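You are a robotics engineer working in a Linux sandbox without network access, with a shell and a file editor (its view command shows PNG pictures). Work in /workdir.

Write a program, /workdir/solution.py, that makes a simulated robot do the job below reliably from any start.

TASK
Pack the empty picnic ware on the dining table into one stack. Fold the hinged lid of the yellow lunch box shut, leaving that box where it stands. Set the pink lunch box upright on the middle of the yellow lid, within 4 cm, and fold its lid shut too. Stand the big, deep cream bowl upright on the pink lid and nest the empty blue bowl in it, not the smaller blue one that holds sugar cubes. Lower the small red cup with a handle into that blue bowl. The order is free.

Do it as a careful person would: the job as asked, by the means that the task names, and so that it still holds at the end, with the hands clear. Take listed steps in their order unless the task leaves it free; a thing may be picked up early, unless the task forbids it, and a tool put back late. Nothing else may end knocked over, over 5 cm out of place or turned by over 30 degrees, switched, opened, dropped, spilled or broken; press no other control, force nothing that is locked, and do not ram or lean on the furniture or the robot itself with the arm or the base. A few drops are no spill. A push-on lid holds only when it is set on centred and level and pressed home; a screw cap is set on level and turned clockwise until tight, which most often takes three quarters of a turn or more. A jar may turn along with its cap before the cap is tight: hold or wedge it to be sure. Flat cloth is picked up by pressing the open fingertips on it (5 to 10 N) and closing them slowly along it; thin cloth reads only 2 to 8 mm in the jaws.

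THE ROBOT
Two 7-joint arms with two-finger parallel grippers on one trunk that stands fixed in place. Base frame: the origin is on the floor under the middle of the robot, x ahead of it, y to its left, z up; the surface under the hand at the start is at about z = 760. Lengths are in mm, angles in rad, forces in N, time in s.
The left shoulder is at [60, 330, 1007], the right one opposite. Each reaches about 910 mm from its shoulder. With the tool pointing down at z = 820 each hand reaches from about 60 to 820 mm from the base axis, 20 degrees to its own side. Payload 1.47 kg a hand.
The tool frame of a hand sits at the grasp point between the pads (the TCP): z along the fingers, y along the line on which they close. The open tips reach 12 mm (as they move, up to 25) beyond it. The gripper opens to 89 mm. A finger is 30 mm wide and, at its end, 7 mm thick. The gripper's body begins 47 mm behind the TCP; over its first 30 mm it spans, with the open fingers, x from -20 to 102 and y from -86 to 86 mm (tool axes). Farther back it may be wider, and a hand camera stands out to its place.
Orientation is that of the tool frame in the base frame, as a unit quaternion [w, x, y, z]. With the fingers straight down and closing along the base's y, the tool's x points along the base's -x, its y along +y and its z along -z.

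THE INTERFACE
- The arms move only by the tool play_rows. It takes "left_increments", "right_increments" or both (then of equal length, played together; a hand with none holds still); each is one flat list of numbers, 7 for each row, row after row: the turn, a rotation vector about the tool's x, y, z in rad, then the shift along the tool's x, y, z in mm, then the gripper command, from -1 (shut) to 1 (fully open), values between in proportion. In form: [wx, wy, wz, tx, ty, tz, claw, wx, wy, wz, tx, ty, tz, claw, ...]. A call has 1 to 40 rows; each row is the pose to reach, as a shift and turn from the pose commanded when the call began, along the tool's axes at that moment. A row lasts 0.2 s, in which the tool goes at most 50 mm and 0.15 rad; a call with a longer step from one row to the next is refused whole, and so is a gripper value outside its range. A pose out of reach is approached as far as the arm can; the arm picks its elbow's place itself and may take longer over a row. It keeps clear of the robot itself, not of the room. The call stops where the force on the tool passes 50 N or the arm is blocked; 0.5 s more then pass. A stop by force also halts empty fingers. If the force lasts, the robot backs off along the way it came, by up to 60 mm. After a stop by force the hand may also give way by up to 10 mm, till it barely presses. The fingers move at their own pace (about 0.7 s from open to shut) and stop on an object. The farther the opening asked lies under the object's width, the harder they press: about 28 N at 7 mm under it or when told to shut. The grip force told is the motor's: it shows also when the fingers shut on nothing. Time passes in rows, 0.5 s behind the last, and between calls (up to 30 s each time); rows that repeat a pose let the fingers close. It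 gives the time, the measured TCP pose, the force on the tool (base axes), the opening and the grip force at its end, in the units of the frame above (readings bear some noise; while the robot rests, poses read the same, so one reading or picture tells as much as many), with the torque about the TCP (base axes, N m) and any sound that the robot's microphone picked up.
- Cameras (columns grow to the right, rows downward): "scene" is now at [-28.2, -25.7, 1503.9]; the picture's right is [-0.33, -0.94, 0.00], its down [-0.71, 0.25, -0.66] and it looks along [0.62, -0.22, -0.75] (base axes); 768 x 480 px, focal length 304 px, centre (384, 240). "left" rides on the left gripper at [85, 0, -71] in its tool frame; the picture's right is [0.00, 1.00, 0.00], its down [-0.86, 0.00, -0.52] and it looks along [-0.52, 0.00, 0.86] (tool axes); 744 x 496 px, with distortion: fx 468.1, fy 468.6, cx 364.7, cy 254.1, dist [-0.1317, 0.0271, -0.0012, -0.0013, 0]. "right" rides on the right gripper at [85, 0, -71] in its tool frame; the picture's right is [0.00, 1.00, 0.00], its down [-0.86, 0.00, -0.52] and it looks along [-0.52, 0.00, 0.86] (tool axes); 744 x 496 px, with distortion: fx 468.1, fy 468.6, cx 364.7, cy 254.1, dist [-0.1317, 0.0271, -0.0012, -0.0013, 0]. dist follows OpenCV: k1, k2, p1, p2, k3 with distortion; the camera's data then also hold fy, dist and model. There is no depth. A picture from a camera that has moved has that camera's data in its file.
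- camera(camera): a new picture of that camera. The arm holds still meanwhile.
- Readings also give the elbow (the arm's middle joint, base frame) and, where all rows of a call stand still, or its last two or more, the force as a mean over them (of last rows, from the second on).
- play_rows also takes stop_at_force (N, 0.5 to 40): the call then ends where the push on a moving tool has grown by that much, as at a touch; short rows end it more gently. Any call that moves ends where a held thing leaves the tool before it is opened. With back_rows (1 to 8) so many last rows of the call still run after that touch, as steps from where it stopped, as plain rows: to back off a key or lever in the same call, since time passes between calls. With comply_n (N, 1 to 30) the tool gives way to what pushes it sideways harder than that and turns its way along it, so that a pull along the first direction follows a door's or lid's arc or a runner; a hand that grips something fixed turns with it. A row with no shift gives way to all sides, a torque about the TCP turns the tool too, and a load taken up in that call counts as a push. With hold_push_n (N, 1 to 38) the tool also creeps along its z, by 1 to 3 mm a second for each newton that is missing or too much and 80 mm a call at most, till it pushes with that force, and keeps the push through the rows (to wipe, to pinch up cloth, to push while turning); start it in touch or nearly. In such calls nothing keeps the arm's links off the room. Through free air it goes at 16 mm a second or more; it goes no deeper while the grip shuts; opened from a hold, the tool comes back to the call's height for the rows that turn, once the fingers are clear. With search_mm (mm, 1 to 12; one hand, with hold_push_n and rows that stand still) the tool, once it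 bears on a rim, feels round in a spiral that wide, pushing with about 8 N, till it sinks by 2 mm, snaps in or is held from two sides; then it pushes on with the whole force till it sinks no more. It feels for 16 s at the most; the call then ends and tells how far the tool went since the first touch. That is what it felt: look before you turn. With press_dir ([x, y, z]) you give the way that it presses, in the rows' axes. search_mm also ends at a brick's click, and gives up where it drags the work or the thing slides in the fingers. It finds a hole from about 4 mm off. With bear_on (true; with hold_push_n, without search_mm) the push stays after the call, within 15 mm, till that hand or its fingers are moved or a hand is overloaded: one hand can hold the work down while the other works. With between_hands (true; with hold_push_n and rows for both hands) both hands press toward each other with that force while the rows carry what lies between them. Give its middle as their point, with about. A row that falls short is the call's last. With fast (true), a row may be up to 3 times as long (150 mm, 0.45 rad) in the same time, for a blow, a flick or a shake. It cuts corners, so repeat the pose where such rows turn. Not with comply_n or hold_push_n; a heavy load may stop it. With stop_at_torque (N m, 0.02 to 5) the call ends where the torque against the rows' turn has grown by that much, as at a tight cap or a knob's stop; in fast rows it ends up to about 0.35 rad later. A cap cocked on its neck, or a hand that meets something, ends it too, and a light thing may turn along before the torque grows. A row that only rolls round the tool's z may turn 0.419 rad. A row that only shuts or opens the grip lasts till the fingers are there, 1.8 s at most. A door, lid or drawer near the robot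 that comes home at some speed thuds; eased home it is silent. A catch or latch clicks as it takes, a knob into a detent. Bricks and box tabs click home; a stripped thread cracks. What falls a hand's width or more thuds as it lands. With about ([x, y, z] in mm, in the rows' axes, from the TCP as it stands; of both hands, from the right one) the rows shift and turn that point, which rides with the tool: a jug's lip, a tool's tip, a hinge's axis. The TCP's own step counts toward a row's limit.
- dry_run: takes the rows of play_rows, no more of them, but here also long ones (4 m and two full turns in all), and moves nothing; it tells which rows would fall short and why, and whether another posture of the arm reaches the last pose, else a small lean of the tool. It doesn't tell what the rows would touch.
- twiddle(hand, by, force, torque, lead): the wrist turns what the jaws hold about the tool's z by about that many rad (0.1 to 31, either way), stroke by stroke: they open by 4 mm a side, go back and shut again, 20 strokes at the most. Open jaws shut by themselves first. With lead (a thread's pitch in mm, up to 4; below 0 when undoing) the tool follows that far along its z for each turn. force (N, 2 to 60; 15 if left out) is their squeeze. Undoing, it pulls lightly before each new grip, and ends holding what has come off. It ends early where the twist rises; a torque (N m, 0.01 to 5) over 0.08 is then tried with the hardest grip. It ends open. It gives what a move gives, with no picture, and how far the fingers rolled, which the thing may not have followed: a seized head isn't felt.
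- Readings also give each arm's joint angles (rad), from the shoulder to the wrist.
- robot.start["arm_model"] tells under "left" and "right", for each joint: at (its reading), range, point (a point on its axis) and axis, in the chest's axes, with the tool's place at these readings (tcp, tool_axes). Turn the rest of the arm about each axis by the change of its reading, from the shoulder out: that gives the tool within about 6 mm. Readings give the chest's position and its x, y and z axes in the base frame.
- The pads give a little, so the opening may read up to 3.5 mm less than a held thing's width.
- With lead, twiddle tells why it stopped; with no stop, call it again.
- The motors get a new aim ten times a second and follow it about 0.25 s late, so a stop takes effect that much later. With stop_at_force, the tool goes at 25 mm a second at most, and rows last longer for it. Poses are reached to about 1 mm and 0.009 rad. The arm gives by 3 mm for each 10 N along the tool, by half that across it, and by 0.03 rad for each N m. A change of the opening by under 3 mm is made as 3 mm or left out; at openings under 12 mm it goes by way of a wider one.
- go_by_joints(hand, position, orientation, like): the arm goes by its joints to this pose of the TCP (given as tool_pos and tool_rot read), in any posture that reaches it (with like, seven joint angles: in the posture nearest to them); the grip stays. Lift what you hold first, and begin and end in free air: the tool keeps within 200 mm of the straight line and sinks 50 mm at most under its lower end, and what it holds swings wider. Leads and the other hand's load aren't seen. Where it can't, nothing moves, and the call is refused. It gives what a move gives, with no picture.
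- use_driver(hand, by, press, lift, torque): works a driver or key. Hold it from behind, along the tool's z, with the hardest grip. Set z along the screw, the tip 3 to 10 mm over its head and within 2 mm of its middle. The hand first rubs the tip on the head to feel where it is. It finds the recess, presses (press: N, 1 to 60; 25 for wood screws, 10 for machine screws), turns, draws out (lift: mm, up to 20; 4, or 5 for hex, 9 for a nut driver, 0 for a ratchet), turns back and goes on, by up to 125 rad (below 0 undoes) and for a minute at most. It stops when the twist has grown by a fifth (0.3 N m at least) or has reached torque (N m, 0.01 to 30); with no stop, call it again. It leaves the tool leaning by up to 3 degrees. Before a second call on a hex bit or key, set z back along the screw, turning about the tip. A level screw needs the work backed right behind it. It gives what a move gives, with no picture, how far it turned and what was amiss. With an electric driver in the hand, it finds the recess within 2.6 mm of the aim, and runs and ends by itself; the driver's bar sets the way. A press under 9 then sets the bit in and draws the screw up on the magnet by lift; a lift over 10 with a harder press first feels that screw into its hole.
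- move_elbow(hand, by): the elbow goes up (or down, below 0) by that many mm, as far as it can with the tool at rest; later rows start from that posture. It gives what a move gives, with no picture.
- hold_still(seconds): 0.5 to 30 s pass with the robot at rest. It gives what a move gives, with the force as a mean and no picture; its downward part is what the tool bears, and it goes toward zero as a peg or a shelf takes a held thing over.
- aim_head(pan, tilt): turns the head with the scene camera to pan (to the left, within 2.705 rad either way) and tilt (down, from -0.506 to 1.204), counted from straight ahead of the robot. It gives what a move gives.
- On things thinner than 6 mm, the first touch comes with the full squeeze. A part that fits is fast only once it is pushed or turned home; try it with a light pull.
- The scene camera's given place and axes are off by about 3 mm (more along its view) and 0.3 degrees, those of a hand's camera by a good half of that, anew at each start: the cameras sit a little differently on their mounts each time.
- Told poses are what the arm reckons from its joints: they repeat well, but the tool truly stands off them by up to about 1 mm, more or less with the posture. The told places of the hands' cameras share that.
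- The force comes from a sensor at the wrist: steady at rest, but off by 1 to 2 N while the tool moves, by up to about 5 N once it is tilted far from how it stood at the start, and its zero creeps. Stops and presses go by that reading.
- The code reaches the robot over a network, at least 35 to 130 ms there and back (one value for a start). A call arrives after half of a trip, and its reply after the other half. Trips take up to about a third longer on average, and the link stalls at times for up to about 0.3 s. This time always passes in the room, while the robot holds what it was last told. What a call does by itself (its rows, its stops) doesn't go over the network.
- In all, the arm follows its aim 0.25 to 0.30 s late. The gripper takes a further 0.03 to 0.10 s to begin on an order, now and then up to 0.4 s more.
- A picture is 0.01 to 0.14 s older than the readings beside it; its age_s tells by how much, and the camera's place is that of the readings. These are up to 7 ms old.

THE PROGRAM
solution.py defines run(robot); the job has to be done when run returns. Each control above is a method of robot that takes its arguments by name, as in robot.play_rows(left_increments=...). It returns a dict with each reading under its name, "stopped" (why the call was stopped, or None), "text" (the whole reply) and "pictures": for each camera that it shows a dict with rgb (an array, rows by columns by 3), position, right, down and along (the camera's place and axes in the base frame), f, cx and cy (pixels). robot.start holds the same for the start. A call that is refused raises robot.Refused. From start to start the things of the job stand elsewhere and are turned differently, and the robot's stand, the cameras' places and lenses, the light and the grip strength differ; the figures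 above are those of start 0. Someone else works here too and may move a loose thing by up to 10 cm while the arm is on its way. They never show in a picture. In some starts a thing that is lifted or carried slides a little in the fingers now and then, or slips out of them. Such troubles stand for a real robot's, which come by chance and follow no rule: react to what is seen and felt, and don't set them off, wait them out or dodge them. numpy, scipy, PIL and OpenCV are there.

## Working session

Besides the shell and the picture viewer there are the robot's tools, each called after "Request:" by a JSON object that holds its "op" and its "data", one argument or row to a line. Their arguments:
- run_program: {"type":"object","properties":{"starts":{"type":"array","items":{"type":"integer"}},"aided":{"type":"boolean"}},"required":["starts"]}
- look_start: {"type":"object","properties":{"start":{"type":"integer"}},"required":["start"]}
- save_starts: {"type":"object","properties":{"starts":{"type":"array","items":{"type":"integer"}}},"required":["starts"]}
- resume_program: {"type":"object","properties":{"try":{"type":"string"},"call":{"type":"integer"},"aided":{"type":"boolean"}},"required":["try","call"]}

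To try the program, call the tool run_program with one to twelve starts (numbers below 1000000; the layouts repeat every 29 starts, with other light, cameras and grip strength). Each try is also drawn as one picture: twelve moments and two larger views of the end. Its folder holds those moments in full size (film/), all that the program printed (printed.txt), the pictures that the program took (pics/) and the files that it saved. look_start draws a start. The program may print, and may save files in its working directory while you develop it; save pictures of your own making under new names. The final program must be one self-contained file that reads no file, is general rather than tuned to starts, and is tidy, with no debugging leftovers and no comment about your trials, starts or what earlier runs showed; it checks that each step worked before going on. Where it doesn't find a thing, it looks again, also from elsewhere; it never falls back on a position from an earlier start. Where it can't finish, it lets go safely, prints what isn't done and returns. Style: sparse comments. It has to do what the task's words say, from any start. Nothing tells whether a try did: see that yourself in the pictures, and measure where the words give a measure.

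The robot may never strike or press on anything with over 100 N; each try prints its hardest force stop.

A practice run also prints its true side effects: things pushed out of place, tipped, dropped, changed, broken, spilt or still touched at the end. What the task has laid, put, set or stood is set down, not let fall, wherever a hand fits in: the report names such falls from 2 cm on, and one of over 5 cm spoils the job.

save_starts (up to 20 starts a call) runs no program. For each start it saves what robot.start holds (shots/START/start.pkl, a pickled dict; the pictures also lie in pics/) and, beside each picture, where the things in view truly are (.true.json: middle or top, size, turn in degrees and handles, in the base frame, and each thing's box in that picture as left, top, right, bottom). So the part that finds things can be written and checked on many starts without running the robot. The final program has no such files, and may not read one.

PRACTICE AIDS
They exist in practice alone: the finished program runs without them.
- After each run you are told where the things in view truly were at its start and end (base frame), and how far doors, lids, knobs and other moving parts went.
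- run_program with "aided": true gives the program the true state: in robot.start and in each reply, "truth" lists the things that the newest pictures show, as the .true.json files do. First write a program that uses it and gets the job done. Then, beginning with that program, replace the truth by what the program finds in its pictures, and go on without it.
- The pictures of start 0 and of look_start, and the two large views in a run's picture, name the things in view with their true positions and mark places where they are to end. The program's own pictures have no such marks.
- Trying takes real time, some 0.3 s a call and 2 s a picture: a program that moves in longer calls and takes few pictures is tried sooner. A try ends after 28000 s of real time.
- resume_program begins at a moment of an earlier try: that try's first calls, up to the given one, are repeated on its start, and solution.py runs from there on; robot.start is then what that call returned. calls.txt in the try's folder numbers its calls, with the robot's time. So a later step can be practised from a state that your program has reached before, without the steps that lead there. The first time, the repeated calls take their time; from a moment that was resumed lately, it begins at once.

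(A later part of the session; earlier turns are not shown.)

Request:
{"op": "run_program", "data": {
  "starts": [88,89,90,91,92,93],
  "aided": true
}}

```text
start 88: the program ran to its end; ended at 575 s after 349 calls; force stops 0; side effects: none; picture: runs/027_start88/film.png
truly, at the start (base frame, mm): lunch box lid middle [278.0, -200.0, 870.0], turned to 105.0 degrees (shut 0.0, open 105.0); lunch box middle [305.0, 287.0, 781.0], turned 157.0 degrees; second lunch box lid middle [261.0, 184.0, 870.0], turned to 105.0 degrees (shut 0.0, open 105.0); mixing bowl middle [575.0, -165.0, 795.0], turned 171.0 degrees; soup bowl middle [571.0, 37.0, 791.0], turned 97.0 degrees; coffee cup middle [578.0, 251.0, 788.0], turned 93.0 degrees; lunch box middle [390.0, -200.0, 781.0], turned 90.0 degrees
truly, at the end (base frame, mm): lunch box lid middle [393.0, -200.0, 827.0], turned to -0.0 degrees (shut 0.0, open 105.0); lunch box middle [390.0, -201.0, 856.0], turned 90.0 degrees; second lunch box lid middle [393.0, -201.0, 901.0], turned to -0.0 degrees (shut 0.0, open 105.0); mixing bowl middle [414.0, -217.0, 944.0], turned 146.0 degrees; soup bowl middle [411.0, -218.0, 944.0], turned 84.0 degrees; coffee cup middle [418.0, -228.0, 947.0], turned -101.0 degrees; nutcracker lever middle [580.0, 528.0, 939.0], turned to 0.0 degrees (shut 0.0, open 60.0); music box lid middle [568.0, -530.0, 840.0], turned to -0.0 degrees (shut 0.0, open 100.0)
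truly, parts that move: lunch box lid turns from 0 (shut) to 105 (open) degrees: 105 at the start, -0 to 105 on the way, -0 at the end; second lunch box lid turns from 0 (shut) to 105 (open) degrees: 105 at the start, -0 to 105 on the way, -0 at the end; nutcracker lever turns from 0 (shut) to 60 (open) degrees: 0 at the start, 0 to 0 on the way, 0 at the end; music box lid turns from 0 (shut) to 100 (open) degrees: -0 at the start, -0 to -0 on the way, -0 at the end; coffee mill crank turns from 0 (shut) to 360 (open) degrees: 0 at the start, 0 to 0 on the way, 0 at the end; music box crank turns from 0 (shut) to 360 (open) degrees: 0 at the start, 0 to 0 on the way, 0 at the end; soda stand head slides from 0 (shut) to 150 (open) mm: 0 at the start, 0 to 0 on the way, 0 at the end; soda siphon stand gas button slides from 0 (shut) to 6 (open) mm: -0 at the start, -0 to -0 on the way, -0 at the end
lower the cup into the blue bowl: cup slipped out
stand the cream bowl on the pink lid: cream slid in the fingers
stand the cream bowl on the pink lid: cream slid in the fingers
stand the cream bowl on the pink lid: cream slid in the fingers
stand the cream bowl on the pink lid: cream isn't where it seemed to be
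stand the cream bowl on the pink lid: cream is not to be seen
stand the cream bowl on the pink lid: cream is not to be seen
stand the cream bowl on the pink lid: cream is not to be seen
Not done: stand the cream bowl on the pink lid; nest the blue bowl in the cream one

start 89: the program ran to its end; ended at 316 s after 189 calls; force stops 0; side effects: none; picture: runs/027_start89/film.png
truly, at the start (base frame, mm): lunch box lid middle [328.0, -100.0, 870.0], turned to 105.0 degrees (shut 0.0, open 105.0); lunch box middle [429.0, 221.0, 781.0], turned -152.0 degrees; second lunch box lid middle [481.0, 122.0, 870.0], turned to 105.0 degrees (shut 0.0, open 105.0); mixing bowl middle [660.0, -214.0, 795.0], turned -79.0 degrees; soup bowl middle [684.0, 157.0, 791.0], turned -94.0 degrees; coffee cup middle [646.0, 327.0, 788.0], turned -148.0 degrees; lunch box middle [440.0, -100.0, 781.0], turned 90.0 degrees
truly, at the end (base frame, mm): lunch box lid middle [442.0, -100.0, 827.0], turned to -0.0 degrees (shut 0.0, open 105.0); lunch box middle [442.0, -97.0, 856.0], turned 89.0 degrees; second lunch box lid middle [445.0, -97.0, 901.0], turned to -0.0 degrees (shut 0.0, open 105.0); mixing bowl middle [440.0, -100.0, 944.0], turned -60.0 degrees; soup bowl middle [436.0, -98.0, 944.0], turned -136.0 degrees; coffee cup middle [446.0, -94.0, 947.0], turned -2.0 degrees; nutcracker lever middle [630.0, 629.0, 939.0], turned to 0.0 degrees (shut 0.0, open 60.0)
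truly, parts that move: lunch box lid turns from 0 (shut) to 105 (open) degrees: 105 at the start, -0 to 105 on the way, -0 at the end; second lunch box lid turns from 0 (shut) to 105 (open) degrees: 105 at the start, -0 to 105 on the way, -0 at the end; nutcracker lever turns from 0 (shut) to 60 (open) degrees: 0 at the start, 0 to 0 on the way, 0 at the end; music box lid turns from 0 (shut) to 100 (open) degrees: -0 at the start, -0 to -0 on the way, -0 at the end; coffee mill crank turns from 0 (shut) to 360 (open) degrees: 0 at the start, 0 to 0 on the way, 0 at the end; music box crank turns from 0 (shut) to 360 (open) degrees: 0 at the start, 0 to 0 on the way, 0 at the end; soda stand head slides from 0 (shut) to 150 (open) mm: 0 at the start, 0 to 0 on the way, 0 at the end; soda siphon stand gas button slides from 0 (shut) to 6 (open) mm: -0 at the start, -0 to -0 on the way, -0 at the end
lower the cup into the blue bowl: cup slipped out
Done.

start 90: the program ran to its end; ended at 328 s after 195 calls; force stops 0; side effects: none; picture: runs/027_start90/film.png
truly, at the start (base frame, mm): lunch box lid middle [278.0, -150.0, 870.0], turned to 105.0 degrees (shut 0.0, open 105.0); lunch box middle [391.0, 267.0, 781.0], turned 161.0 degrees; second lunch box lid middle [355.0, 161.0, 870.0], turned to 105.0 degrees (shut 0.0, open 105.0); mixing bowl middle [600.0, -180.0, 795.0], turned 90.0 degrees; soup bowl middle [675.0, 43.0, 791.0], turned -104.0 degrees; coffee cup middle [617.0, 201.0, 788.0], turned 145.0 degrees; lunch box middle [390.0, -150.0, 781.0], turned 90.0 degrees
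truly, at the end (base frame, mm): lunch box lid middle [392.0, -150.0, 827.0], turned to -0.0 degrees (shut 0.0, open 105.0); lunch box middle [391.0, -148.0, 856.0], turned -89.0 degrees; second lunch box lid middle [389.0, -148.0, 901.0], turned to -0.0 degrees (shut 0.0, open 105.0); mixing bowl middle [390.0, -150.0, 944.0], turned 110.0 degrees; soup bowl middle [389.0, -150.0, 944.0], turned -82.0 degrees; coffee cup middle [380.0, -155.0, 947.0], turned -158.0 degrees; nutcracker lever middle [580.0, 579.0, 939.0], turned to 0.0 degrees (shut 0.0, open 60.0); music box lid middle [568.0, -480.0, 840.0], turned to -0.0 degrees (shut 0.0, open 100.0)
truly, parts that move: lunch box lid turns from 0 (shut) to 105 (open) degrees: 105 at the start, -0 to 105 on the way, -0 at the end; second lunch box lid turns from 0 (shut) to 105 (open) degrees: 105 at the start, -0 to 105 on the way, -0 at the end; nutcracker lever turns from 0 (shut) to 60 (open) degrees: 0 at the start, 0 to 0 on the way, 0 at the end; music box lid turns from 0 (shut) to 100 (open) degrees: -0 at the start, -0 to -0 on the way, -0 at the end; coffee mill crank turns from 0 (shut) to 360 (open) degrees: 0 at the start, 0 to 0 on the way, 0 at the end; music box crank turns from 0 (shut) to 360 (open) degrees: 0 at the start, 0 to 0 on the way, 0 at the end; soda stand head slides from 0 (shut) to 150 (open) mm: 0 at the start, 0 to 0 on the way, 0 at the end
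lower the cup into the blue bowl: cup slipped out
Done.

start 91: the program ran to its end; ended at 316 s after 193 calls; force stops 0; side effects: none; picture: runs/027_start91/film.png
truly, at the start (base frame, mm): lunch box lid middle [328.0, -200.0, 870.0], turned to 105.0 degrees (shut 0.0, open 105.0); lunch box middle [399.0, 74.0, 781.0], turned 117.0 degrees; second lunch box lid middle [299.0, 24.0, 870.0], turned to 105.0 degrees (shut 0.0, open 105.0); mixing bowl middle [662.0, -261.0, 795.0], turned -173.0 degrees; soup bowl middle [667.0, 31.0, 791.0], turned -77.0 degrees; coffee cup middle [751.0, 190.0, 788.0], turned 107.0 degrees; lunch box middle [440.0, -200.0, 781.0], turned 90.0 degrees
truly, at the end (base frame, mm): lunch box lid middle [443.0, -200.0, 827.0], turned to -0.0 degrees (shut 0.0, open 105.0); lunch box middle [443.0, -200.0, 856.0], turned 90.0 degrees; second lunch box lid middle [446.0, -200.0, 901.0], turned to -0.0 degrees (shut 0.0, open 105.0); mixing bowl middle [443.0, -204.0, 944.0], turned -174.0 degrees; soup bowl middle [440.0, -206.0, 944.0], turned -69.0 degrees; coffee cup middle [431.0, -212.0, 947.0], turned -155.0 degrees; nutcracker lever middle [630.0, 529.0, 939.0], turned to 0.0 degrees (shut 0.0, open 60.0)
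truly, parts that move: lunch box lid turns from 0 (shut) to 105 (open) degrees: 105 at the start, -0 to 105 on the way, -0 at the end; second lunch box lid turns from 0 (shut) to 105 (open) degrees: 105 at the start, -0 to 105 on the way, -0 at the end; nutcracker lever turns from 0 (shut) to 60 (open) degrees: 0 at the start, 0 to 0 on the way, 0 at the end; coffee mill crank turns from 0 (shut) to 360 (open) degrees: 0 at the start, 0 to 0 on the way, 0 at the end; music box lid turns from 0 (shut) to 100 (open) degrees: -0 at the start, -0 to -0 on the way, -0 at the end; music box crank turns from 0 (shut) to 360 (open) degrees: 0 at the start, 0 to 0 on the way, 0 at the end; soda stand head slides from 0 (shut) to 150 (open) mm: 0 at the start, 0 to 0 on the way, 0 at the end; soda siphon stand gas button slides from 0 (shut) to 6 (open) mm: -0 at the start, -0 to -0 on the way, -0 at the end
lower the cup into the blue bowl: cup slipped out
Done.

start 92: the program ran to its end; ended at 322 s after 192 calls; force stops 0; side effects: none; picture: runs/027_start92/film.png
truly, at the start (base frame, mm): lunch box lid middle [278.0, -100.0, 870.0], turned to 105.0 degrees (shut 0.0, open 105.0); lunch box middle [301.0, 284.0, 781.0], turned -40.0 degrees; second lunch box lid middle [373.0, 369.0, 870.0], turned to 105.0 degrees (shut 0.0, open 105.0); mixing bowl middle [586.0, -97.0, 795.0], turned -117.0 degrees; soup bowl middle [593.0, 133.0, 791.0], turned -87.0 degrees; coffee cup middle [710.0, 280.0, 788.0], turned 97.0 degrees
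truly, at the end (base frame, mm): lunch box lid middle [393.0, -100.0, 827.0], turned to -0.0 degrees (shut 0.0, open 105.0); lunch box middle [392.0, -99.0, 856.0], turned 90.0 degrees; second lunch box lid middle [395.0, -99.0, 901.0], turned to -0.0 degrees (shut 0.0, open 105.0); mixing bowl middle [391.0, -100.0, 944.0], turned -77.0 degrees; soup bowl middle [387.0, -98.0, 944.0], turned -103.0 degrees; coffee cup middle [377.0, -103.0, 947.0], turned -157.0 degrees; nutcracker lever middle [580.0, 629.0, 939.0], turned to 0.0 degrees (shut 0.0, open 60.0); music box lid middle [568.0, -430.0, 840.0], turned to -0.0 degrees (shut 0.0, open 100.0)
truly, parts that move: lunch box lid turns from 0 (shut) to 105 (open) degrees: 105 at the start, -0 to 105 on the way, -0 at the end; second lunch box lid turns from 0 (shut) to 105 (open) degrees: 105 at the start, -0 to 105 on the way, -0 at the end; nutcracker lever turns from 0 (shut) to 60 (open) degrees: 0 at the start, 0 to 0 on the way, 0 at the end; music box lid turns from 0 (shut) to 100 (open) degrees: -0 at the start, -0 to -0 on the way, -0 at the end; coffee mill crank turns from 0 (shut) to 360 (open) degrees: 0 at the start, 0 to 0 on the way, 0 at the end; soda stand head slides from 0 (shut) to 150 (open) mm: 0 at the start, 0 to 0 on the way, 0 at the end; soda siphon stand gas button slides from 0 (shut) to 6 (open) mm: -0 at the start, -0 to -0 on the way, -0 at the end
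lower the cup into the blue bowl: cup slipped out
Done.

start 93: the program ran to its end; ended at 266 s after 162 calls; force stops 0; side effects: none; picture: runs/027_start93/film.png
truly, at the start (base frame, mm): lunch box lid middle [278.0, -150.0, 870.0], turned to 105.0 degrees (shut 0.0, open 105.0); lunch box middle [358.0, 217.0, 781.0], turned 29.0 degrees; second lunch box lid middle [304.0, 315.0, 870.0], turned to 105.0 degrees (shut 0.0, open 105.0); mixing bowl middle [598.0, -263.0, 795.0], turned -160.0 degrees; soup bowl middle [584.0, 101.0, 791.0], turned 176.0 degrees; coffee cup middle [621.0, 310.0, 788.0], turned 137.0 degrees; music box lid middle [568.0, -480.0, 840.0], turned to -0.0 degrees (shut 0.0, open 100.0); metronome weight middle [745.0, -670.0, 893.0], slid to 45.0 (shut 0.0, open 90.0); metronome arm middle [753.0, -670.0, 880.0], turned to 0.0 degrees (shut -28.0, open 28.0); music box crank middle [580.0, -507.0, 800.0], turned to 0.0 degrees (shut 0.0, open 360.0); tea spoon middle [550.0, -719.0, 763.0], turned 95.0 degrees; music box middle [570.0, -480.0, 797.0], turned -90.0 degrees; tea spoon middle [590.0, -719.0, 763.0], turned 86.0 degrees; soda stand head middle [830.0, 220.0, 1145.0], slid to 0.0 (shut 0.0, open 150.0); nutcracker lever middle [580.0, 578.0, 939.0], turned to 0.0 degrees (shut 0.0, open 60.0)
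truly, at the end (base frame, mm): lunch box lid middle [393.0, -150.0, 827.0], turned to -0.0 degrees (shut 0.0, open 105.0); lunch box middle [391.0, -150.0, 856.0], turned 90.0 degrees; second lunch box lid middle [394.0, -150.0, 901.0], turned to -0.0 degrees (shut 0.0, open 105.0); mixing bowl middle [393.0, -153.0, 944.0], turned -120.0 degrees; soup bowl middle [390.0, -154.0, 944.0], turned -179.0 degrees; coffee cup middle [384.0, -151.0, 947.0], turned 142.0 degrees; nutcracker lever middle [580.0, 578.0, 939.0], turned to 0.0 degrees (shut 0.0, open 60.0); music box lid middle [568.0, -480.0, 840.0], turned to -0.0 degrees (shut 0.0, open 100.0)
truly, parts that move: lunch box lid turns from 0 (shut) to 105 (open) degrees: 105 at the start, -0 to 105 on the way, -0 at the end; second lunch box lid turns from 0 (shut) to 105 (open) degrees: 105 at the start, -0 to 105 on the way, -0 at the end; music box lid turns from 0 (shut) to 100 (open) degrees: -0 at the start, -0 to -0 on the way, -0 at the end; metronome weight slides from 0 (shut) to 90 (open) mm: 45 at the start, 45 to 45 on the way, 45 at the end; metronome arm turns from -28 (shut) to 28 (open) degrees: 0 at the start, 0 to 0 on the way, 0 at the end; music box crank turns from 0 (shut) to 360 (open) degrees: 0 at the start, 0 to 0 on the way, 0 at the end; soda stand head slides from 0 (shut) to 150 (open) mm: 0 at the start, 0 to 0 on the way, 0 at the end; nutcracker lever turns from 0 (shut) to 60 (open) degrees: 0 at the start, 0 to 0 on the way, 0 at the end
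lower the cup into the blue bowl: cup slipped out
Done.
```

```bash
cd /workdir && for d in runs/027_*; do echo $d; sed -n '/SABOT/,$p' $d/log.txt | grep -v "^   #.*[0-9] *$\|see.*blue\|near\|rel\[.*[0-9]$" | cut -c1-150 | head -24; done
```

```text
runs/027_start88
SABOTAGE cup[449 139 1044] t1 y99 m79
   #123 t220 l n1 [451 123 1061] F[-0.7, 0.0, 0.3] g66.0  heard: thud
>>> lower the cup into the blue bowl: cup slipped out
 see #132 cup[619 -162 778] t81 y-89 m83 T[619 -157 779] t84 y-83
PLAN cup right at [616 -144 801] z [ 0.16 -0.01 -0.99] x [0.05 1.   0.  ] cost 21.4 to [454 98 801] z [-0.13 -0.09 -0.99] cost 2.5
 held #142 cup[620 -157 813] t82 y-88 m79 T[620 -158 812] t80 y-81 
 held #145 cup[495 -28 878] t82 y-157 m86 T[495 -28 877] t80 y-150 
 held #148 cup[456 65 879] t81 y153 m85 T[456 66 878] t79 y160 
 held #151 cup[441 110 818] t81 y128 m89 T[441 111 816] t79 y133 
END GRASP
 see #160 cup[435 113 778] t81 y126 m78 T[439 111 779] t84 y131
PLAN cup right at [425 81 802] z [ 0.49  0.5  -0.71] x [0.71 0.24 0.66] cost 36.5 to [377 -189 974] z [ 0.44 -0.43 -0.79] cost 15.7
 held #170 cup[440 111 813] t84 y125 m91 T[439 110 811] t84 y131 
 held #173 cup[406 36 1043] t63 y161 m87 T[407 35 1044] t63 y168 
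 held #176 cup[377 -142 1039] t21 y-130 m88 T[378 -142 1041] t20 y-127 
 held #179 cup[415 -231 1043] t1 y-101 m83 T[416 -231 1046] t1 y-97 
 see #188 cup[416 -234 945] t0 y-94 m87 T[418 -231 947] t0 y-96
 see #188 cream[422 -224 943] t0 m70 T[422 -222 944] t0
 see #188 pink[389 -203 855] t0 y0 lid0 m83 T[390 -202 856] y0 lid-0 t0
PLAN cream right at [364 -166 972] z [ 0.19 -0.19 -0.96] x [0.71 0.71 0.  ] cost 13.4 to [315 -168 972] z [ 0.25 -0.12 -0.96] cost 0.9
 see #191 cream[423 -222 943] t0 m77 T[422 -222 944] t0
 see #194 cream[423 -221 943] t0 m68 T[422 -222 944] t0
 held #200 cream[422 -222 971] t1 m68 T[418 -217 965] t6 UNSEEN
>>> stand the cream bowl on the pink lid: cream slid in the fingers
runs/027_start89
SABOTAGE cup[483 240 1046] t0 y-148 m83
   #121 t218 l n1 [499 250 1069] F[0.0, 0.3, -0.4] g66.5  heard: thud
>>> lower the cup into the blue bowl: cup slipped out
 see #130 cup[621 366 778] t81 y-34 m83 T[623 365 779] t84 y-42
PLAN cup left at [608 379 801] z [-0.08 -0.13 -0.99] x [ 0.86 -0.51  0.  ] cost 19.8 to [381 185 801] z [-0.06 -0.15 -0.99] cost 0.7
 held #140 cup[624 363 811] t82 y-33 m82 T[622 365 811] t83 y-40 
 held #143 cup[472 241 878] t83 y-28 m90 T[470 243 878] t83 y-35 
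 held #146 cup[398 175 817] t80 y-25 m86 T[395 176 817] t80 y-30 
END GRASP
 see #155 cup[393 176 778] t81 y-24 m78 T[394 176 779] t84 y-29
PLAN cup left at [364 158 802] z [ 0.38  0.59 -0.71] x [-0.07 -0.75 -0.66] cost 26.8 to [419 -87 976] z [ 0.34 -0.51 -0.79] cost 16.1
 held #165 cup[394 177 808] t80 y-25 m87 T[394 177 811] t84 y-30 
 held #168 cup[403 86 1041] t53 y-20 m87 T[404 87 1045] t57 y-23 
 held #171 cup[415 9 1039] t31 y-13 m87 T[416 12 1042] t35 y-18 
 held #174 cup[444 -98 1047] t1 y-0 m95 T[444 -94 1047] t4 y-1 
 see #183 cup[448 -96 946] t0 y-5 m79 T[446 -94 947] t0 y-1
>>> Done.
runs/027_start90
SABOTAGE cup[477 157 1027] t1 y146 m95
   #127 t229 l n1 [490 149 1048] F[-0.1, -0.3, 0.0] g66.0  heard: thud
>>> lower the cup into the blue bowl: cup slipped out
 see #136 cup[446 146 778] t81 y100 m72 T[448 146 779] t84 y104
PLAN cup left at [452 129 801] z [-0.16 -0.02 -0.99] x [ 0.11 -0.99  0.  ] cost 21.1 to [370 194 801] z [-0.13 -0.09 -0.99] cost 0.7
 held #146 cup[447 145 809] t82 y95 m76 T[446 147 811] t83 y101 
 held #149 cup[423 163 879] t82 y104 m79 T[421 165 880] t83 y111 
 held #152 cup[356 206 820] t82 y128 m77 T[353 207 819] t82 y135 
END GRASP
 see #161 cup[350 207 778] t81 y127 m81 T[351 206 779] t84 y133
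PLAN cup left at [340 175 802] z [ 0.49  0.51 -0.71] x [0.71 0.25 0.66] cost 28.6 to [401 -132 974] z [-0.15 -0.6  -0.79] cost 16.8
 held #171 cup[353 209 812] t83 y128 m84 T[351 207 812] t84 y133 
 held #174 cup[355 82 1040] t53 y157 m79 T[354 80 1040] t53 y164 
 held #177 cup[361 -26 1038] t28 y178 m72 T[360 -27 1040] t29 y-176 
 held #180 cup[381 -153 1045] t2 y-159 m88 T[381 -153 1046] t2 y-157 
 see #189 cup[380 -156 945] t0 y-158 m90 T[380 -155 947] t0 y-157
>>> Done.
runs/027_start91
SABOTAGE cup[562 129 1044] t0 y107 m85
   #120 t208 l n1 [566 112 1067] F[0.1, 0.1, 0.3] g65.5  heard: thud
>>> lower the cup into the blue bowl: cup slipped out
 see #129 cup[589 -44 778] t81 y-40 m80 T[592 -44 779] t84 y-33
PLAN cup right at [569 -31 800] z [ 0.33 -0.1  -0.94] x [ 0.66 -0.69  0.31] cost 27.2 to [407 59 800] z [-0.15  0.31 -0.94] cost 2.4
 held #139 cup[592 -45 815] t82 y-45 m85 T[594 -46 812] t80 y-37 
 held #142 cup[484 31 878] t81 y26 m89 T[484 31 874] t80 y33 
 held #145 cup[436 66 878] t81 y68 m88 T[437 65 873] t80 y76 
 held #148 cup[403 82 814] t81 y94 m88 T[404 81 812] t81 y99 
END GRASP
 UNWIND right .248, 1.799, 1.445] right_elbow: [-27.0, -297.9, 1290.1] chest position: [0.0, 0.1, 1007.1] chest axes: [[1.0, -0.0001, -0.0001], [0.000
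 see #158 cup[403 82 778] t81 y94 m78 T[404 81 779] t84 y99
PLAN cup left at [377 61 802] z [ 0.68  0.16 -0.71] x [ 0.73 -0.18  0.66] cost 28.3 to [453 -188 974] z [-0.15 -0.6  -0.79] cost 18.4
 held #168 cup[403 83 810] t83 y93 m93 T[404 82 811] t84 y97 
 held #171 cup[403 12 1040] t59 y126 m90 T[405 12 1041] t60 y133 
 held #174 cup[406 -113 1037] t25 y172 m83 T[408 -111 1038] t25 y177 
 held #177 cup[429 -210 1044] t1 y-159 m90 T[430 -207 1044] t2 y-153 
 UNWIND left .874, 0.25, 1.796, 1.442] right_elbow: [-27.1, -298.0, 1290.0] chest position: [-0.1, 0.1, 1007.1] chest axes: [[1.0, 0.0001, 0.0], [-0.0
 see #187 cup[433 -210 945] t0 y-153 m86 T[431 -212 947] t0 y-155
>>> Done.
runs/027_start92
SABOTAGE cup[550 220 1028] t1 y98 m66
   #123 t219 l n1 [553 204 1049] F[-0.5, 0.0, 0.8] g65.9  heard: thud
>>> lower the cup into the blue bowl: cup slipped out
 see #132 cup[572 28 778] t81 y59 m76 T[573 24 779] t84 y60
PLAN cup left at [565 11 801] z [-0.13  0.09 -0.99] x [-0.56 -0.83  0.  ] cost 23.2 to [370 194 801] z [-0.13 -0.09 -0.99] cost 0.7
 held #143 cup[572 26 804] t89 y50 m52 T[571 25 810] t83 y59 
 held #146 cup[400 173 920] t80 y114 m78 T[400 174 919] t76 y123 
 held #149 cup[358 206 817] t80 y128 m81 T[357 207 816] t77 y136 
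END GRASP
 see #158 cup[352 207 778] t81 y128 m77 T[352 206 779] t84 y133
PLAN cup left at [342 175 802] z [ 0.48  0.51 -0.71] x [0.71 0.25 0.66] cost 27.6 to [399 -82 974] z [-0.15 -0.6  -0.79] cost 16.4
 held #168 cup[354 207 812] t83 y127 m77 T[352 207 812] t84 y134 
 held #171 cup[354 99 1039] t54 y156 m85 T[353 99 1041] t53 y164 
 held #174 cup[360 8 1038] t28 y178 m79 T[359 8 1040] t29 y-176 
 held #177 cup[381 -102 1045] t1 y-159 m85 T[379 -101 1046] t1 y-157 
 see #186 cup[377 -105 945] t0 y-157 m90 T[377 -103 947] t0 y-158
>>> Done.
runs/027_start93
SABOTAGE cup[516 259 962] t1 y136 m80
   #120 t207 l n1 [529 247 984] F[-0.1, 0.3, -0.1] g66.0  heard: thud
>>> lower the cup into the blue bowl: cup slipped out
 see #129 cup[526 250 788] t0 y151 m87 T[529 248 788] t0 y150
PLAN cup left at [541 242 807] z [ 0.23 -0.13 -0.97] x [ 0.84 -0.47  0.26] cost 1.2 to [397 -156 964] z [ 0.2  -0.17 -0.97] cost 3.3
 held #139 cup[529 247 817] t1 y149 m81 T[529 247 819] t0 y149 
 held #142 cup[422 83 1044] t0 y146 m86 T[422 83 1046] t0 y145 
 held #145 cup[409 0 1046] t1 y144 m89 T[409 1 1047] t1 y145 
 held #148 cup[381 -148 1045] t1 y139 m91 T[381 -148 1046] t1 y141 
 see #157 cup[385 -149 945] t0 y140 m90 T[384 -151 947] t0 y140
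>>> Done.
```

```bash
cd /workdir && ls && cat src/50_job.py
```

```text
__pycache__
dev
pics
runs
shots
solution.py
src
src_v1
src_v2
src_v3
start0
view
# ---------------------------------------------------------------- the job

SURE = {"yellow": 0.72, "pink": 0.72, "cream": 0.72, "blue": 0.75, "cup": 0.66}
LIKELY = {"yellow": 0.45, "pink": 0.45, "cream": 0.45, "blue": 0.62, "cup": 0.45}
FAIR = {name: (SURE[name] + LIKELY[name]) / 2 for name in STACK}
LOOKOUTS = ((260, -60), (-260, 60), (60, -100), (-60, 100), (420, -150), (-420, 150))
TRIES = 8


def shift_between(a, b):
    """How far the body of a thing lies from where it was."""
    if a.name in BOWLS:
        return np.linalg.norm(a.at - b.at) + 80 * np.linalg.norm(a.T[:3, 2] - b.T[:3, 2])
    body = PARTS[a.name][0].points
    return np.linalg.norm(apply(a.T, body) - apply(b.T, body), axis=1).max() + 100 * (abs(a.lid - b.lid) > rad(15))


class Job:
    def __init__(self, robot):
        self.rig = Rig(robot)
        self.hands = self.rig.hands
        self.things = {}
        self.mistaken = []
        self.latched = set()
        self.set_aside = set()
        self.overview = []

    def others(self, name):
        return [thing for thing in self.things.values() if thing.name != name]

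    def below(self, name):
        return STACK[STACK.index(name) - 1]

    # Looking

    def recognise(self, name, views):
        known = self.things.get(name)
        earlier = [thing for thing in self.others(name) if STACK.index(thing.name) < STACK.index(name)]
        in_line = [thing for thing in self.others(name) if known and apart(thing.at, known.at) < 60]
        on_top = [thing for thing in in_line if thing not in earlier and thing.stands_over(known)]
        around = [thing for thing in earlier if thing.name in BOWLS and (thing in in_line or thing.at[2] > TABLE + 30)]
        views = [view.past(on_top, around) for view in views]
        found = [fit(known, views)] if known else []
        if not found or found[0].match < SURE[name]:
            uncovered = [thing for thing in earlier if not any(other.stands_over(thing) for other in earlier)]
            floors = [(seat(thing), 120 if thing.name in BOXES else 50) for thing in uncovered
                      if seat(thing)[2] > TABLE + 30]
            found = ranked(found + search(name, views, [(TABLE * Z, 900)] + floors))
        found = [thing for thing in found if thing.match > SURE[name]
                 or all(other.name != name or apart(other.at, thing.at) > 40 for other in self.mistaken)]
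        if found and not on_top:
            askew = fit(found[0], views, LOOSE, 14)
            found = [askew] if askew.match > found[0].match + 0.1 else found
        return found[0] if found and found[0].match > LIKELY[name] else None

    def survey(self):
        """Looks at all things from the top down. What still bears its load is where it was."""
        with suppress(Trouble):
            self.park()
        self.overview = [self.rig.look(camera) for camera in ("scene", "left", "right")]
        for name, above in reversed(list(zip(STACK, STACK[1:] + (None,)))):
            if not (above and self.is_stacked(above)):
                self.note(name, self.recognise(name, self.overview))

    def note(self, name, thing):
        self.things.pop(name, None)
        if thing:
            self.things[name] = thing
            if thing.lid > rad(15):
                self.latched.discard(name)

    def match(self, name):
        return self.things[name].match if name in self.things else 0.0

    def need(self, *names):
        """Looks from other places for things that the survey didn't show well."""
        for name in names:
            for y, turn in LOOKOUTS:
                if self.match(name) < FAIR[name]:
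                    hand = self.hands[y < 0]
                    self.park(but=hand)
                    self.travel(hand, pose([470, y, 1170], rot(rad(turn) * Z) @ DOWN))
                    found = self.recognise(name, [self.rig.look(hand.name), self.rig.look("scene")])
                    if found and found.match > self.match(name):
                        self.note(name, found)
            if name not in self.things:
                raise Trouble(f"{name} is not to be seen")

    def unmoved(self, name, hand):
        """Looks again from close by."""
        before = self.things[name]
        views = [self.rig.look(hand.name)]
        now = fit(before, views)
        if now.match < SURE[name]:
            now = self.recognise(name, views + [self.rig.look("scene")])
        stayed = now and shift_between(before, now) < 14
        if not now or stayed and now.match < FAIR[name]:
            self.mistaken.append(self.things.pop(name))
            raise Trouble(f"{name} isn't where it seemed to be")
        self.note(name, now)
        return stayed

    # Moving about

    def travel(self, hand, target):
        stop = hand.move(*best_route(hand, target, self.others(None)), step=34, turn=0.13)
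        if stop or np.linalg.norm(hand.T[:3, 3] - target[:3, 3]) > 8:
            hand.mishaps.append(target)
            raise Trouble(f"the {hand.name} hand didn't get through: {stop or 'out of reach'}")

    def park(self, but=None):
        for hand in self.hands:
            if hand is not but and np.abs(hand.T - hand.rest).max() > 5:
                self.travel(hand, hand.rest)
                hand.unwind()

    def feel(self, hand, target, force=4.0, step=5):
        """Goes toward the target till something is touched. Gives the distance that is left."""
        hand.move(target, step=step, stop_at_force=force)
        return np.linalg.norm(hand.T[:3, 3] - target[:3, 3])

    # Lids

    def shut(self, name):
        self.need(name)
        for _ in range(4):
            hand, aside, facing = best_sweep(self.hands, self.things[name], self.others(name))
            self.park(but=hand)
            hand.opening = 0
            self.travel(hand, backed(lid_sweep(self.things[name], aside, facing)[0], 70))
            if self.unmoved(name, hand):
                break
        else:
            raise Trouble(f"{name} doesn't keep its place")
        clicks = self.rig.clicks
        *sweep, over_catch = lid_sweep(self.things[name], aside, facing)
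        if sweep and (self.feel(hand, sweep[0], step=8) > 5 or hand.move(*sweep[1:], step=15)):
            hand.move(backed(hand.T, 70))
            raise Trouble(f"something is in the way of the {name} lid")
        self.feel(hand, over_catch, 6)
        self.feel(hand, backed(over_catch, -28), 3, 3)
        for force in (10, 17, 24, 31, 38):
            if self.rig.clicks == clicks:
                self.rig.call("play_rows", **hand.rows([hand.T] * 8), hold_push_n=force)
        self.things[name] = replace(self.things[name], lid=0.0)
        hand.move(backed(over_catch, 30), step=15)
        if self.rig.clicks > clicks:
            self.latched.add(name)

    # Carrying

    def plan(self, name, support):
        """Where the thing is hard to stack from its place, it goes to a spare one first, with no support."""
        thing, others = self.things[name], self.others(name)
        spots = bare_spots(thing, others, self.overview)
        again = name in self.set_aside
        ways = [(goals(name, self.things[support]), support, 0),
                (upright_places(thing, spots), None, 30 if thing.lying else TOO_COSTLY if again else 60)]
        if thing.lying:
            places = lying_places(self.hands, thing, spots, others, self.overview)
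            ways.append((places, None, TOO_COSTLY if again else 80))
        plans = [plan for hand in self.hands for plan in transfers(hand, thing, ways, others, self.overview)]
        for _, hand, grasp, place, onto in sorted(plans, key=lambda plan: plan[0]):
            pick, put = thing.T @ grasp.T, lowered(name, place @ grasp.T, place)
            if hand.reaches(backed(pick, HOVER), pick, shifted(pick, 80 * Z), shifted(put, 90 * Z), put):
                return hand, grasp, place, onto
        raise Trouble(f"no hand can take {name}")

    def reach_for(self, name, support):
        for _ in range(5):
            plan = self.plan(name, support)
            hand, grasp, *_ = plan
            self.park(but=hand)
            hand.opening = grasp.opening
            self.travel(hand, backed(self.things[name].T @ grasp.T, HOVER))
            if self.unmoved(name, hand):
                hand.move(backed(self.things[name].T @ grasp.T, 45), step=15)
                if self.unmoved(name, hand):
                    return plan
                hand.move(backed(hand.T, HOVER - 45), step=20)
        raise Trouble(f"{name} doesn't keep its place")

    def take(self, name, hand, grasp):
        thing = self.things[name]
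        pick = thing.T @ grasp.T
        hand.move(backed(pick, 42), step=8)
        hand.tare()
        if self.feel(hand, pick) < 5:
            hand.grip(0)
            if grasp.widths[0] < hand.gap < grasp.widths[1]:
                return Load(hand, thing, grasp)
        hand.mishaps.append(pick)
        self.let_go(hand, grasp.opening)
        raise Trouble(f"the fingers got no hold of {name}")

    def let_go(self, hand, opening):
        """Opens and backs off. What comes along on the fingers is put down again."""
        down = hand.T
        for wider in (0, 8, 16):
            hand.grip(opening + wider)
            hand.move(backed(down, 40), step=6)
            if hand.burden < 1.6:
                break
            self.feel(hand, down)
        hand.move(backed(down, 85), step=15)

    def watch(self, load, place, support):
        """Looks at the load, and at its support once that is near. Gives the place, moved along with the support."""
        if load.gone:
            raise Trouble(f"{load.name} slipped out")
        views = load.look()
        if not support or apart(load.in_room.at, place[:3, 3]) > 220:
            return place
        before = self.things[support]
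        now = fit(before, views, reach=12)
        if now.match < 0.4:
            now = self.recognise(support, views)
        if not now or now.match < 0.6 or support in BOXES and shift_between(before, now) < 12:
            return place
        self.things[support] = now
        return shifted(place, now.at - before.at) if support in BOWLS else now.T @ np.linalg.inv(before.T) @ place

    def over(self, load, place):
        """The tool's pose at which the load hangs just clear of all that stands at the place."""
        tops = [thing.points()[:, 2].max() for thing in self.others(load.name) if apart(thing.at, place[:3, 3]) < 60]
        bottom = replace(load.in_tool, T=place).points()[:, 2].min()
        return shifted(load.seated(place), (max(tops + [bottom]) + 40 - bottom) * Z)

    def bring(self, load, place, support=None, turn_back=False):
        """Carries the load over the place, leg by leg."""
        hand = load.hand
        for _ in range(8):
            place = self.watch(load, place, support)
            target = self.over(load, place)
            if apart(load.in_room.at, place[:3, 3]) < 30 and abs(hand.T[2, 3] - target[2, 3]) < 30:
                return place
            if load.loose and turn_back:
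                raise Trouble(f"{load.name} slid in the fingers")
            route = best_route(hand, target, self.others(load.name), load.in_tool)
            poses = hand.path(route, 22, 0.09)
            leg = poses if len(poses) < 13 else poses[:-8][:18]
            stop = hand.move(*leg, step=30, turn=0.13)
            if not load.gone and (stop or np.linalg.norm(hand.T[:3, 3] - leg[-1][:3, 3]) > 10):
                raise Trouble(f"the {hand.name} hand didn't get through: {stop or 'out of reach'}")
            turn_back = turn_back and apart(load.in_room.at, place[:3, 3]) > 220
        raise Trouble(f"{load.name} didn't get to its place")

    def set_down(self, load, place, support):
        hand = load.hand
        for last in (False, False, True):
            target = load.seated(place)
            above = shifted(target, (self.over(load, place)[2, 3] - target[2, 3]) * Z)
            hand.move(above, step=8, turn=0.05)
            early = self.feel(hand, shifted(target, -25 * Z), 3.5, 4) - 25
            if load.gone:
                raise Trouble(f"{load.name} slipped out")
            if early < 12 or last:
                break
            hand.move(above, step=10)
            place = self.watch(load, place, support)
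        self.things[load.name] = replace(load.in_tool, T=place)

    def put_back(self, load, origin):
        hand, pick = load.hand, origin @ load.grasp.T
        if apart(hand.T[:3, 3], pick[:3, 3]) > 10:
            with suppress(Trouble):
                self.bring(load, origin)
        if not load.gone:
            self.feel(hand, shifted(hand.T, (pick[2, 3] - 5 - hand.T[2, 3]) * Z))

    def stack(self, name):
        self.need(self.below(name), name)
        hand, grasp, place, support = self.reach_for(name, self.below(name))
        origin = self.things[name].T
        load = self.take(name, hand, grasp)
        try:
            hand.move(shifted(hand.T, 32 * Z), step=8)
            self.set_down(load, self.bring(load, place, support, turn_back=True), support)
            if not support:
                self.set_aside.add(name)
        except Trouble:
            self.put_back(load, origin)
            raise
        finally:
            self.let_go(hand, grasp.release)

    # The whole

    def is_shut(self, name):
        return name in self.latched and name in self.things

    def is_stacked(self, name):
        thing, support = self.things.get(name), self.things.get(self.below(name))
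        if not thing or not support:
            return False
        off, high, tilt = {"pink": (22, 10, 6), "cream": (25, 10, 8), "blue": (22, 16, 15), "cup": (35, 18, 30)}[name]
        place = seat(support)
        off += 12 * self.is_shut(name)
        return apart(thing.at, place) < off and abs(thing.at[2] - place[2]) < high and thing.tilt < rad(tilt)

    def steps(self):
        return [("shut the yellow lid", self.is_shut, self.shut, "yellow"),
                ("set the pink box on the yellow one", self.is_stacked, self.stack, "pink"),
                ("shut the pink lid", self.is_shut, self.shut, "pink"),
                ("stand the cream bowl on the pink lid", self.is_stacked, self.stack, "cream"),
                ("nest the blue bowl in the cream one", self.is_stacked, self.stack, "blue"),
                ("lower the cup into the blue bowl", self.is_stacked, self.stack, "cup")]

    def undone(self):
        return [(words, action, name) for words, done, action, name in self.steps() if not done(name)]

    def work(self):
        self.rig.call("aim_head", pan=0.05, tilt=0.95)
        tried = []
        while True:
            self.survey()
            if not self.undone():
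                return
            words, action, name = self.undone()[0]
            if tried.count(words) >= TRIES:
                return
            tried.append(words)
            try:
                action(name)
            except Trouble as trouble:
                print(f"{words}: {trouble}")


def run(robot):
    job = Job(robot)
    try:
        job.work()
    except Trouble as trouble:
        print(trouble)
    left = [words for words, _, _ in job.undone()]
    print("Not done: " + "; ".join(left) if left else "Done.")
```

```bash
cd /workdir && cat src/45_load.py; cat dev/mk.sh; cat dev/sub.py
```

```text
# ---------------------------------------------------------------- a thing in a hand

class Load:
    def __init__(self, hand, thing, grasp):
        self.hand, self.grasp, self.name = hand, grasp, thing.name
        self.in_tool = replace(thing, T=np.linalg.inv(grasp.T))
        self.in_sight = True

    @property
    def in_room(self):
        return replace(self.in_tool, T=self.hand.T @ self.in_tool.T)

    @property
    def gone(self):
        return self.hand.gap < self.grasp.widths[0]

    @property
    def loose(self):
        tool = np.linalg.inv(self.in_tool.T)
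        slide = np.linalg.norm(tool[:3, 3] - self.grasp.T[:3, 3])
        if self.name in BOWLS:
            slide = tool[2, 3] - self.grasp.T[2, 3]
        turn = np.linalg.norm(tool[2, :3] - self.grasp.T[2, :3])
        return not self.in_sight or slide > 12 or turn > rad(20 if self.name == "cup" else 10)

    def slid_poses(self):
        """Where the thing may be once it has slid along the fingers and sagged about their tips."""
        now, T = self.in_room, self.hand.T
        tips = apply(T, 20 * Z)
        sag = unit(np.cross(Z, now.middle - tips))
        return [replace(now, T=turn_about(tips, rad(angle) * sag) @ shifted(now.T, slide * T[:3, 2]))
                for slide in (0, 12, 24) for angle in (0, 12, 24)]

    def look(self):
        """Finds how the thing sits in the fingers. Gives the views, blind where it hangs."""
        views = [self.hand.rig.look(camera) for camera in (self.hand.name, "scene")]
        found = fit(self.in_room, views, IN_HAND, 12)
        if found.match < 0.75:
            rivals = [fit(guess, views, IN_HAND, 16) for guess in self.slid_poses()]
            if found.match < 0.45:
                rivals.append(fit(self.in_room, views, LOOSE, 25))
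            rival = max(rivals, key=lambda thing: thing.match)
            found = rival if rival.match > found.match + 0.08 else found
        self.in_sight = found.match > 0.4
        if self.in_sight:
            self.in_tool = replace(found, T=np.linalg.inv(self.hand.T) @ found.T)
        return [view.past([self.in_room]) for view in views]

    def seated(self, place):
        """The tool's pose at which the thing stands in this place."""
        if self.name in BOWLS:
            planned = place @ self.grasp.T @ self.in_tool.T
            place = pose(place[:3, 3], axes_from(place[:3, 2], planned[:3, 1]))
        return lowered(self.name, place @ np.linalg.inv(self.in_tool.T), place)


#!/bin/sh
cd /workdir; cat "$@" > solution.py; python3 -m py_compile solution.py && wc -l solution.py
def sub(f,a,b):
    s=open(f).read(); assert s.count(a)==1,(f,a,s.count(a)); open(f,'w').write(s.replace(a,b))
sh='src/10_shapes.py'; si='src/20_sight.py'; m='src/30_motion.py'; p='src/40_plan.py'; l='src/45_load.py'; j='src/50_job.py'
```

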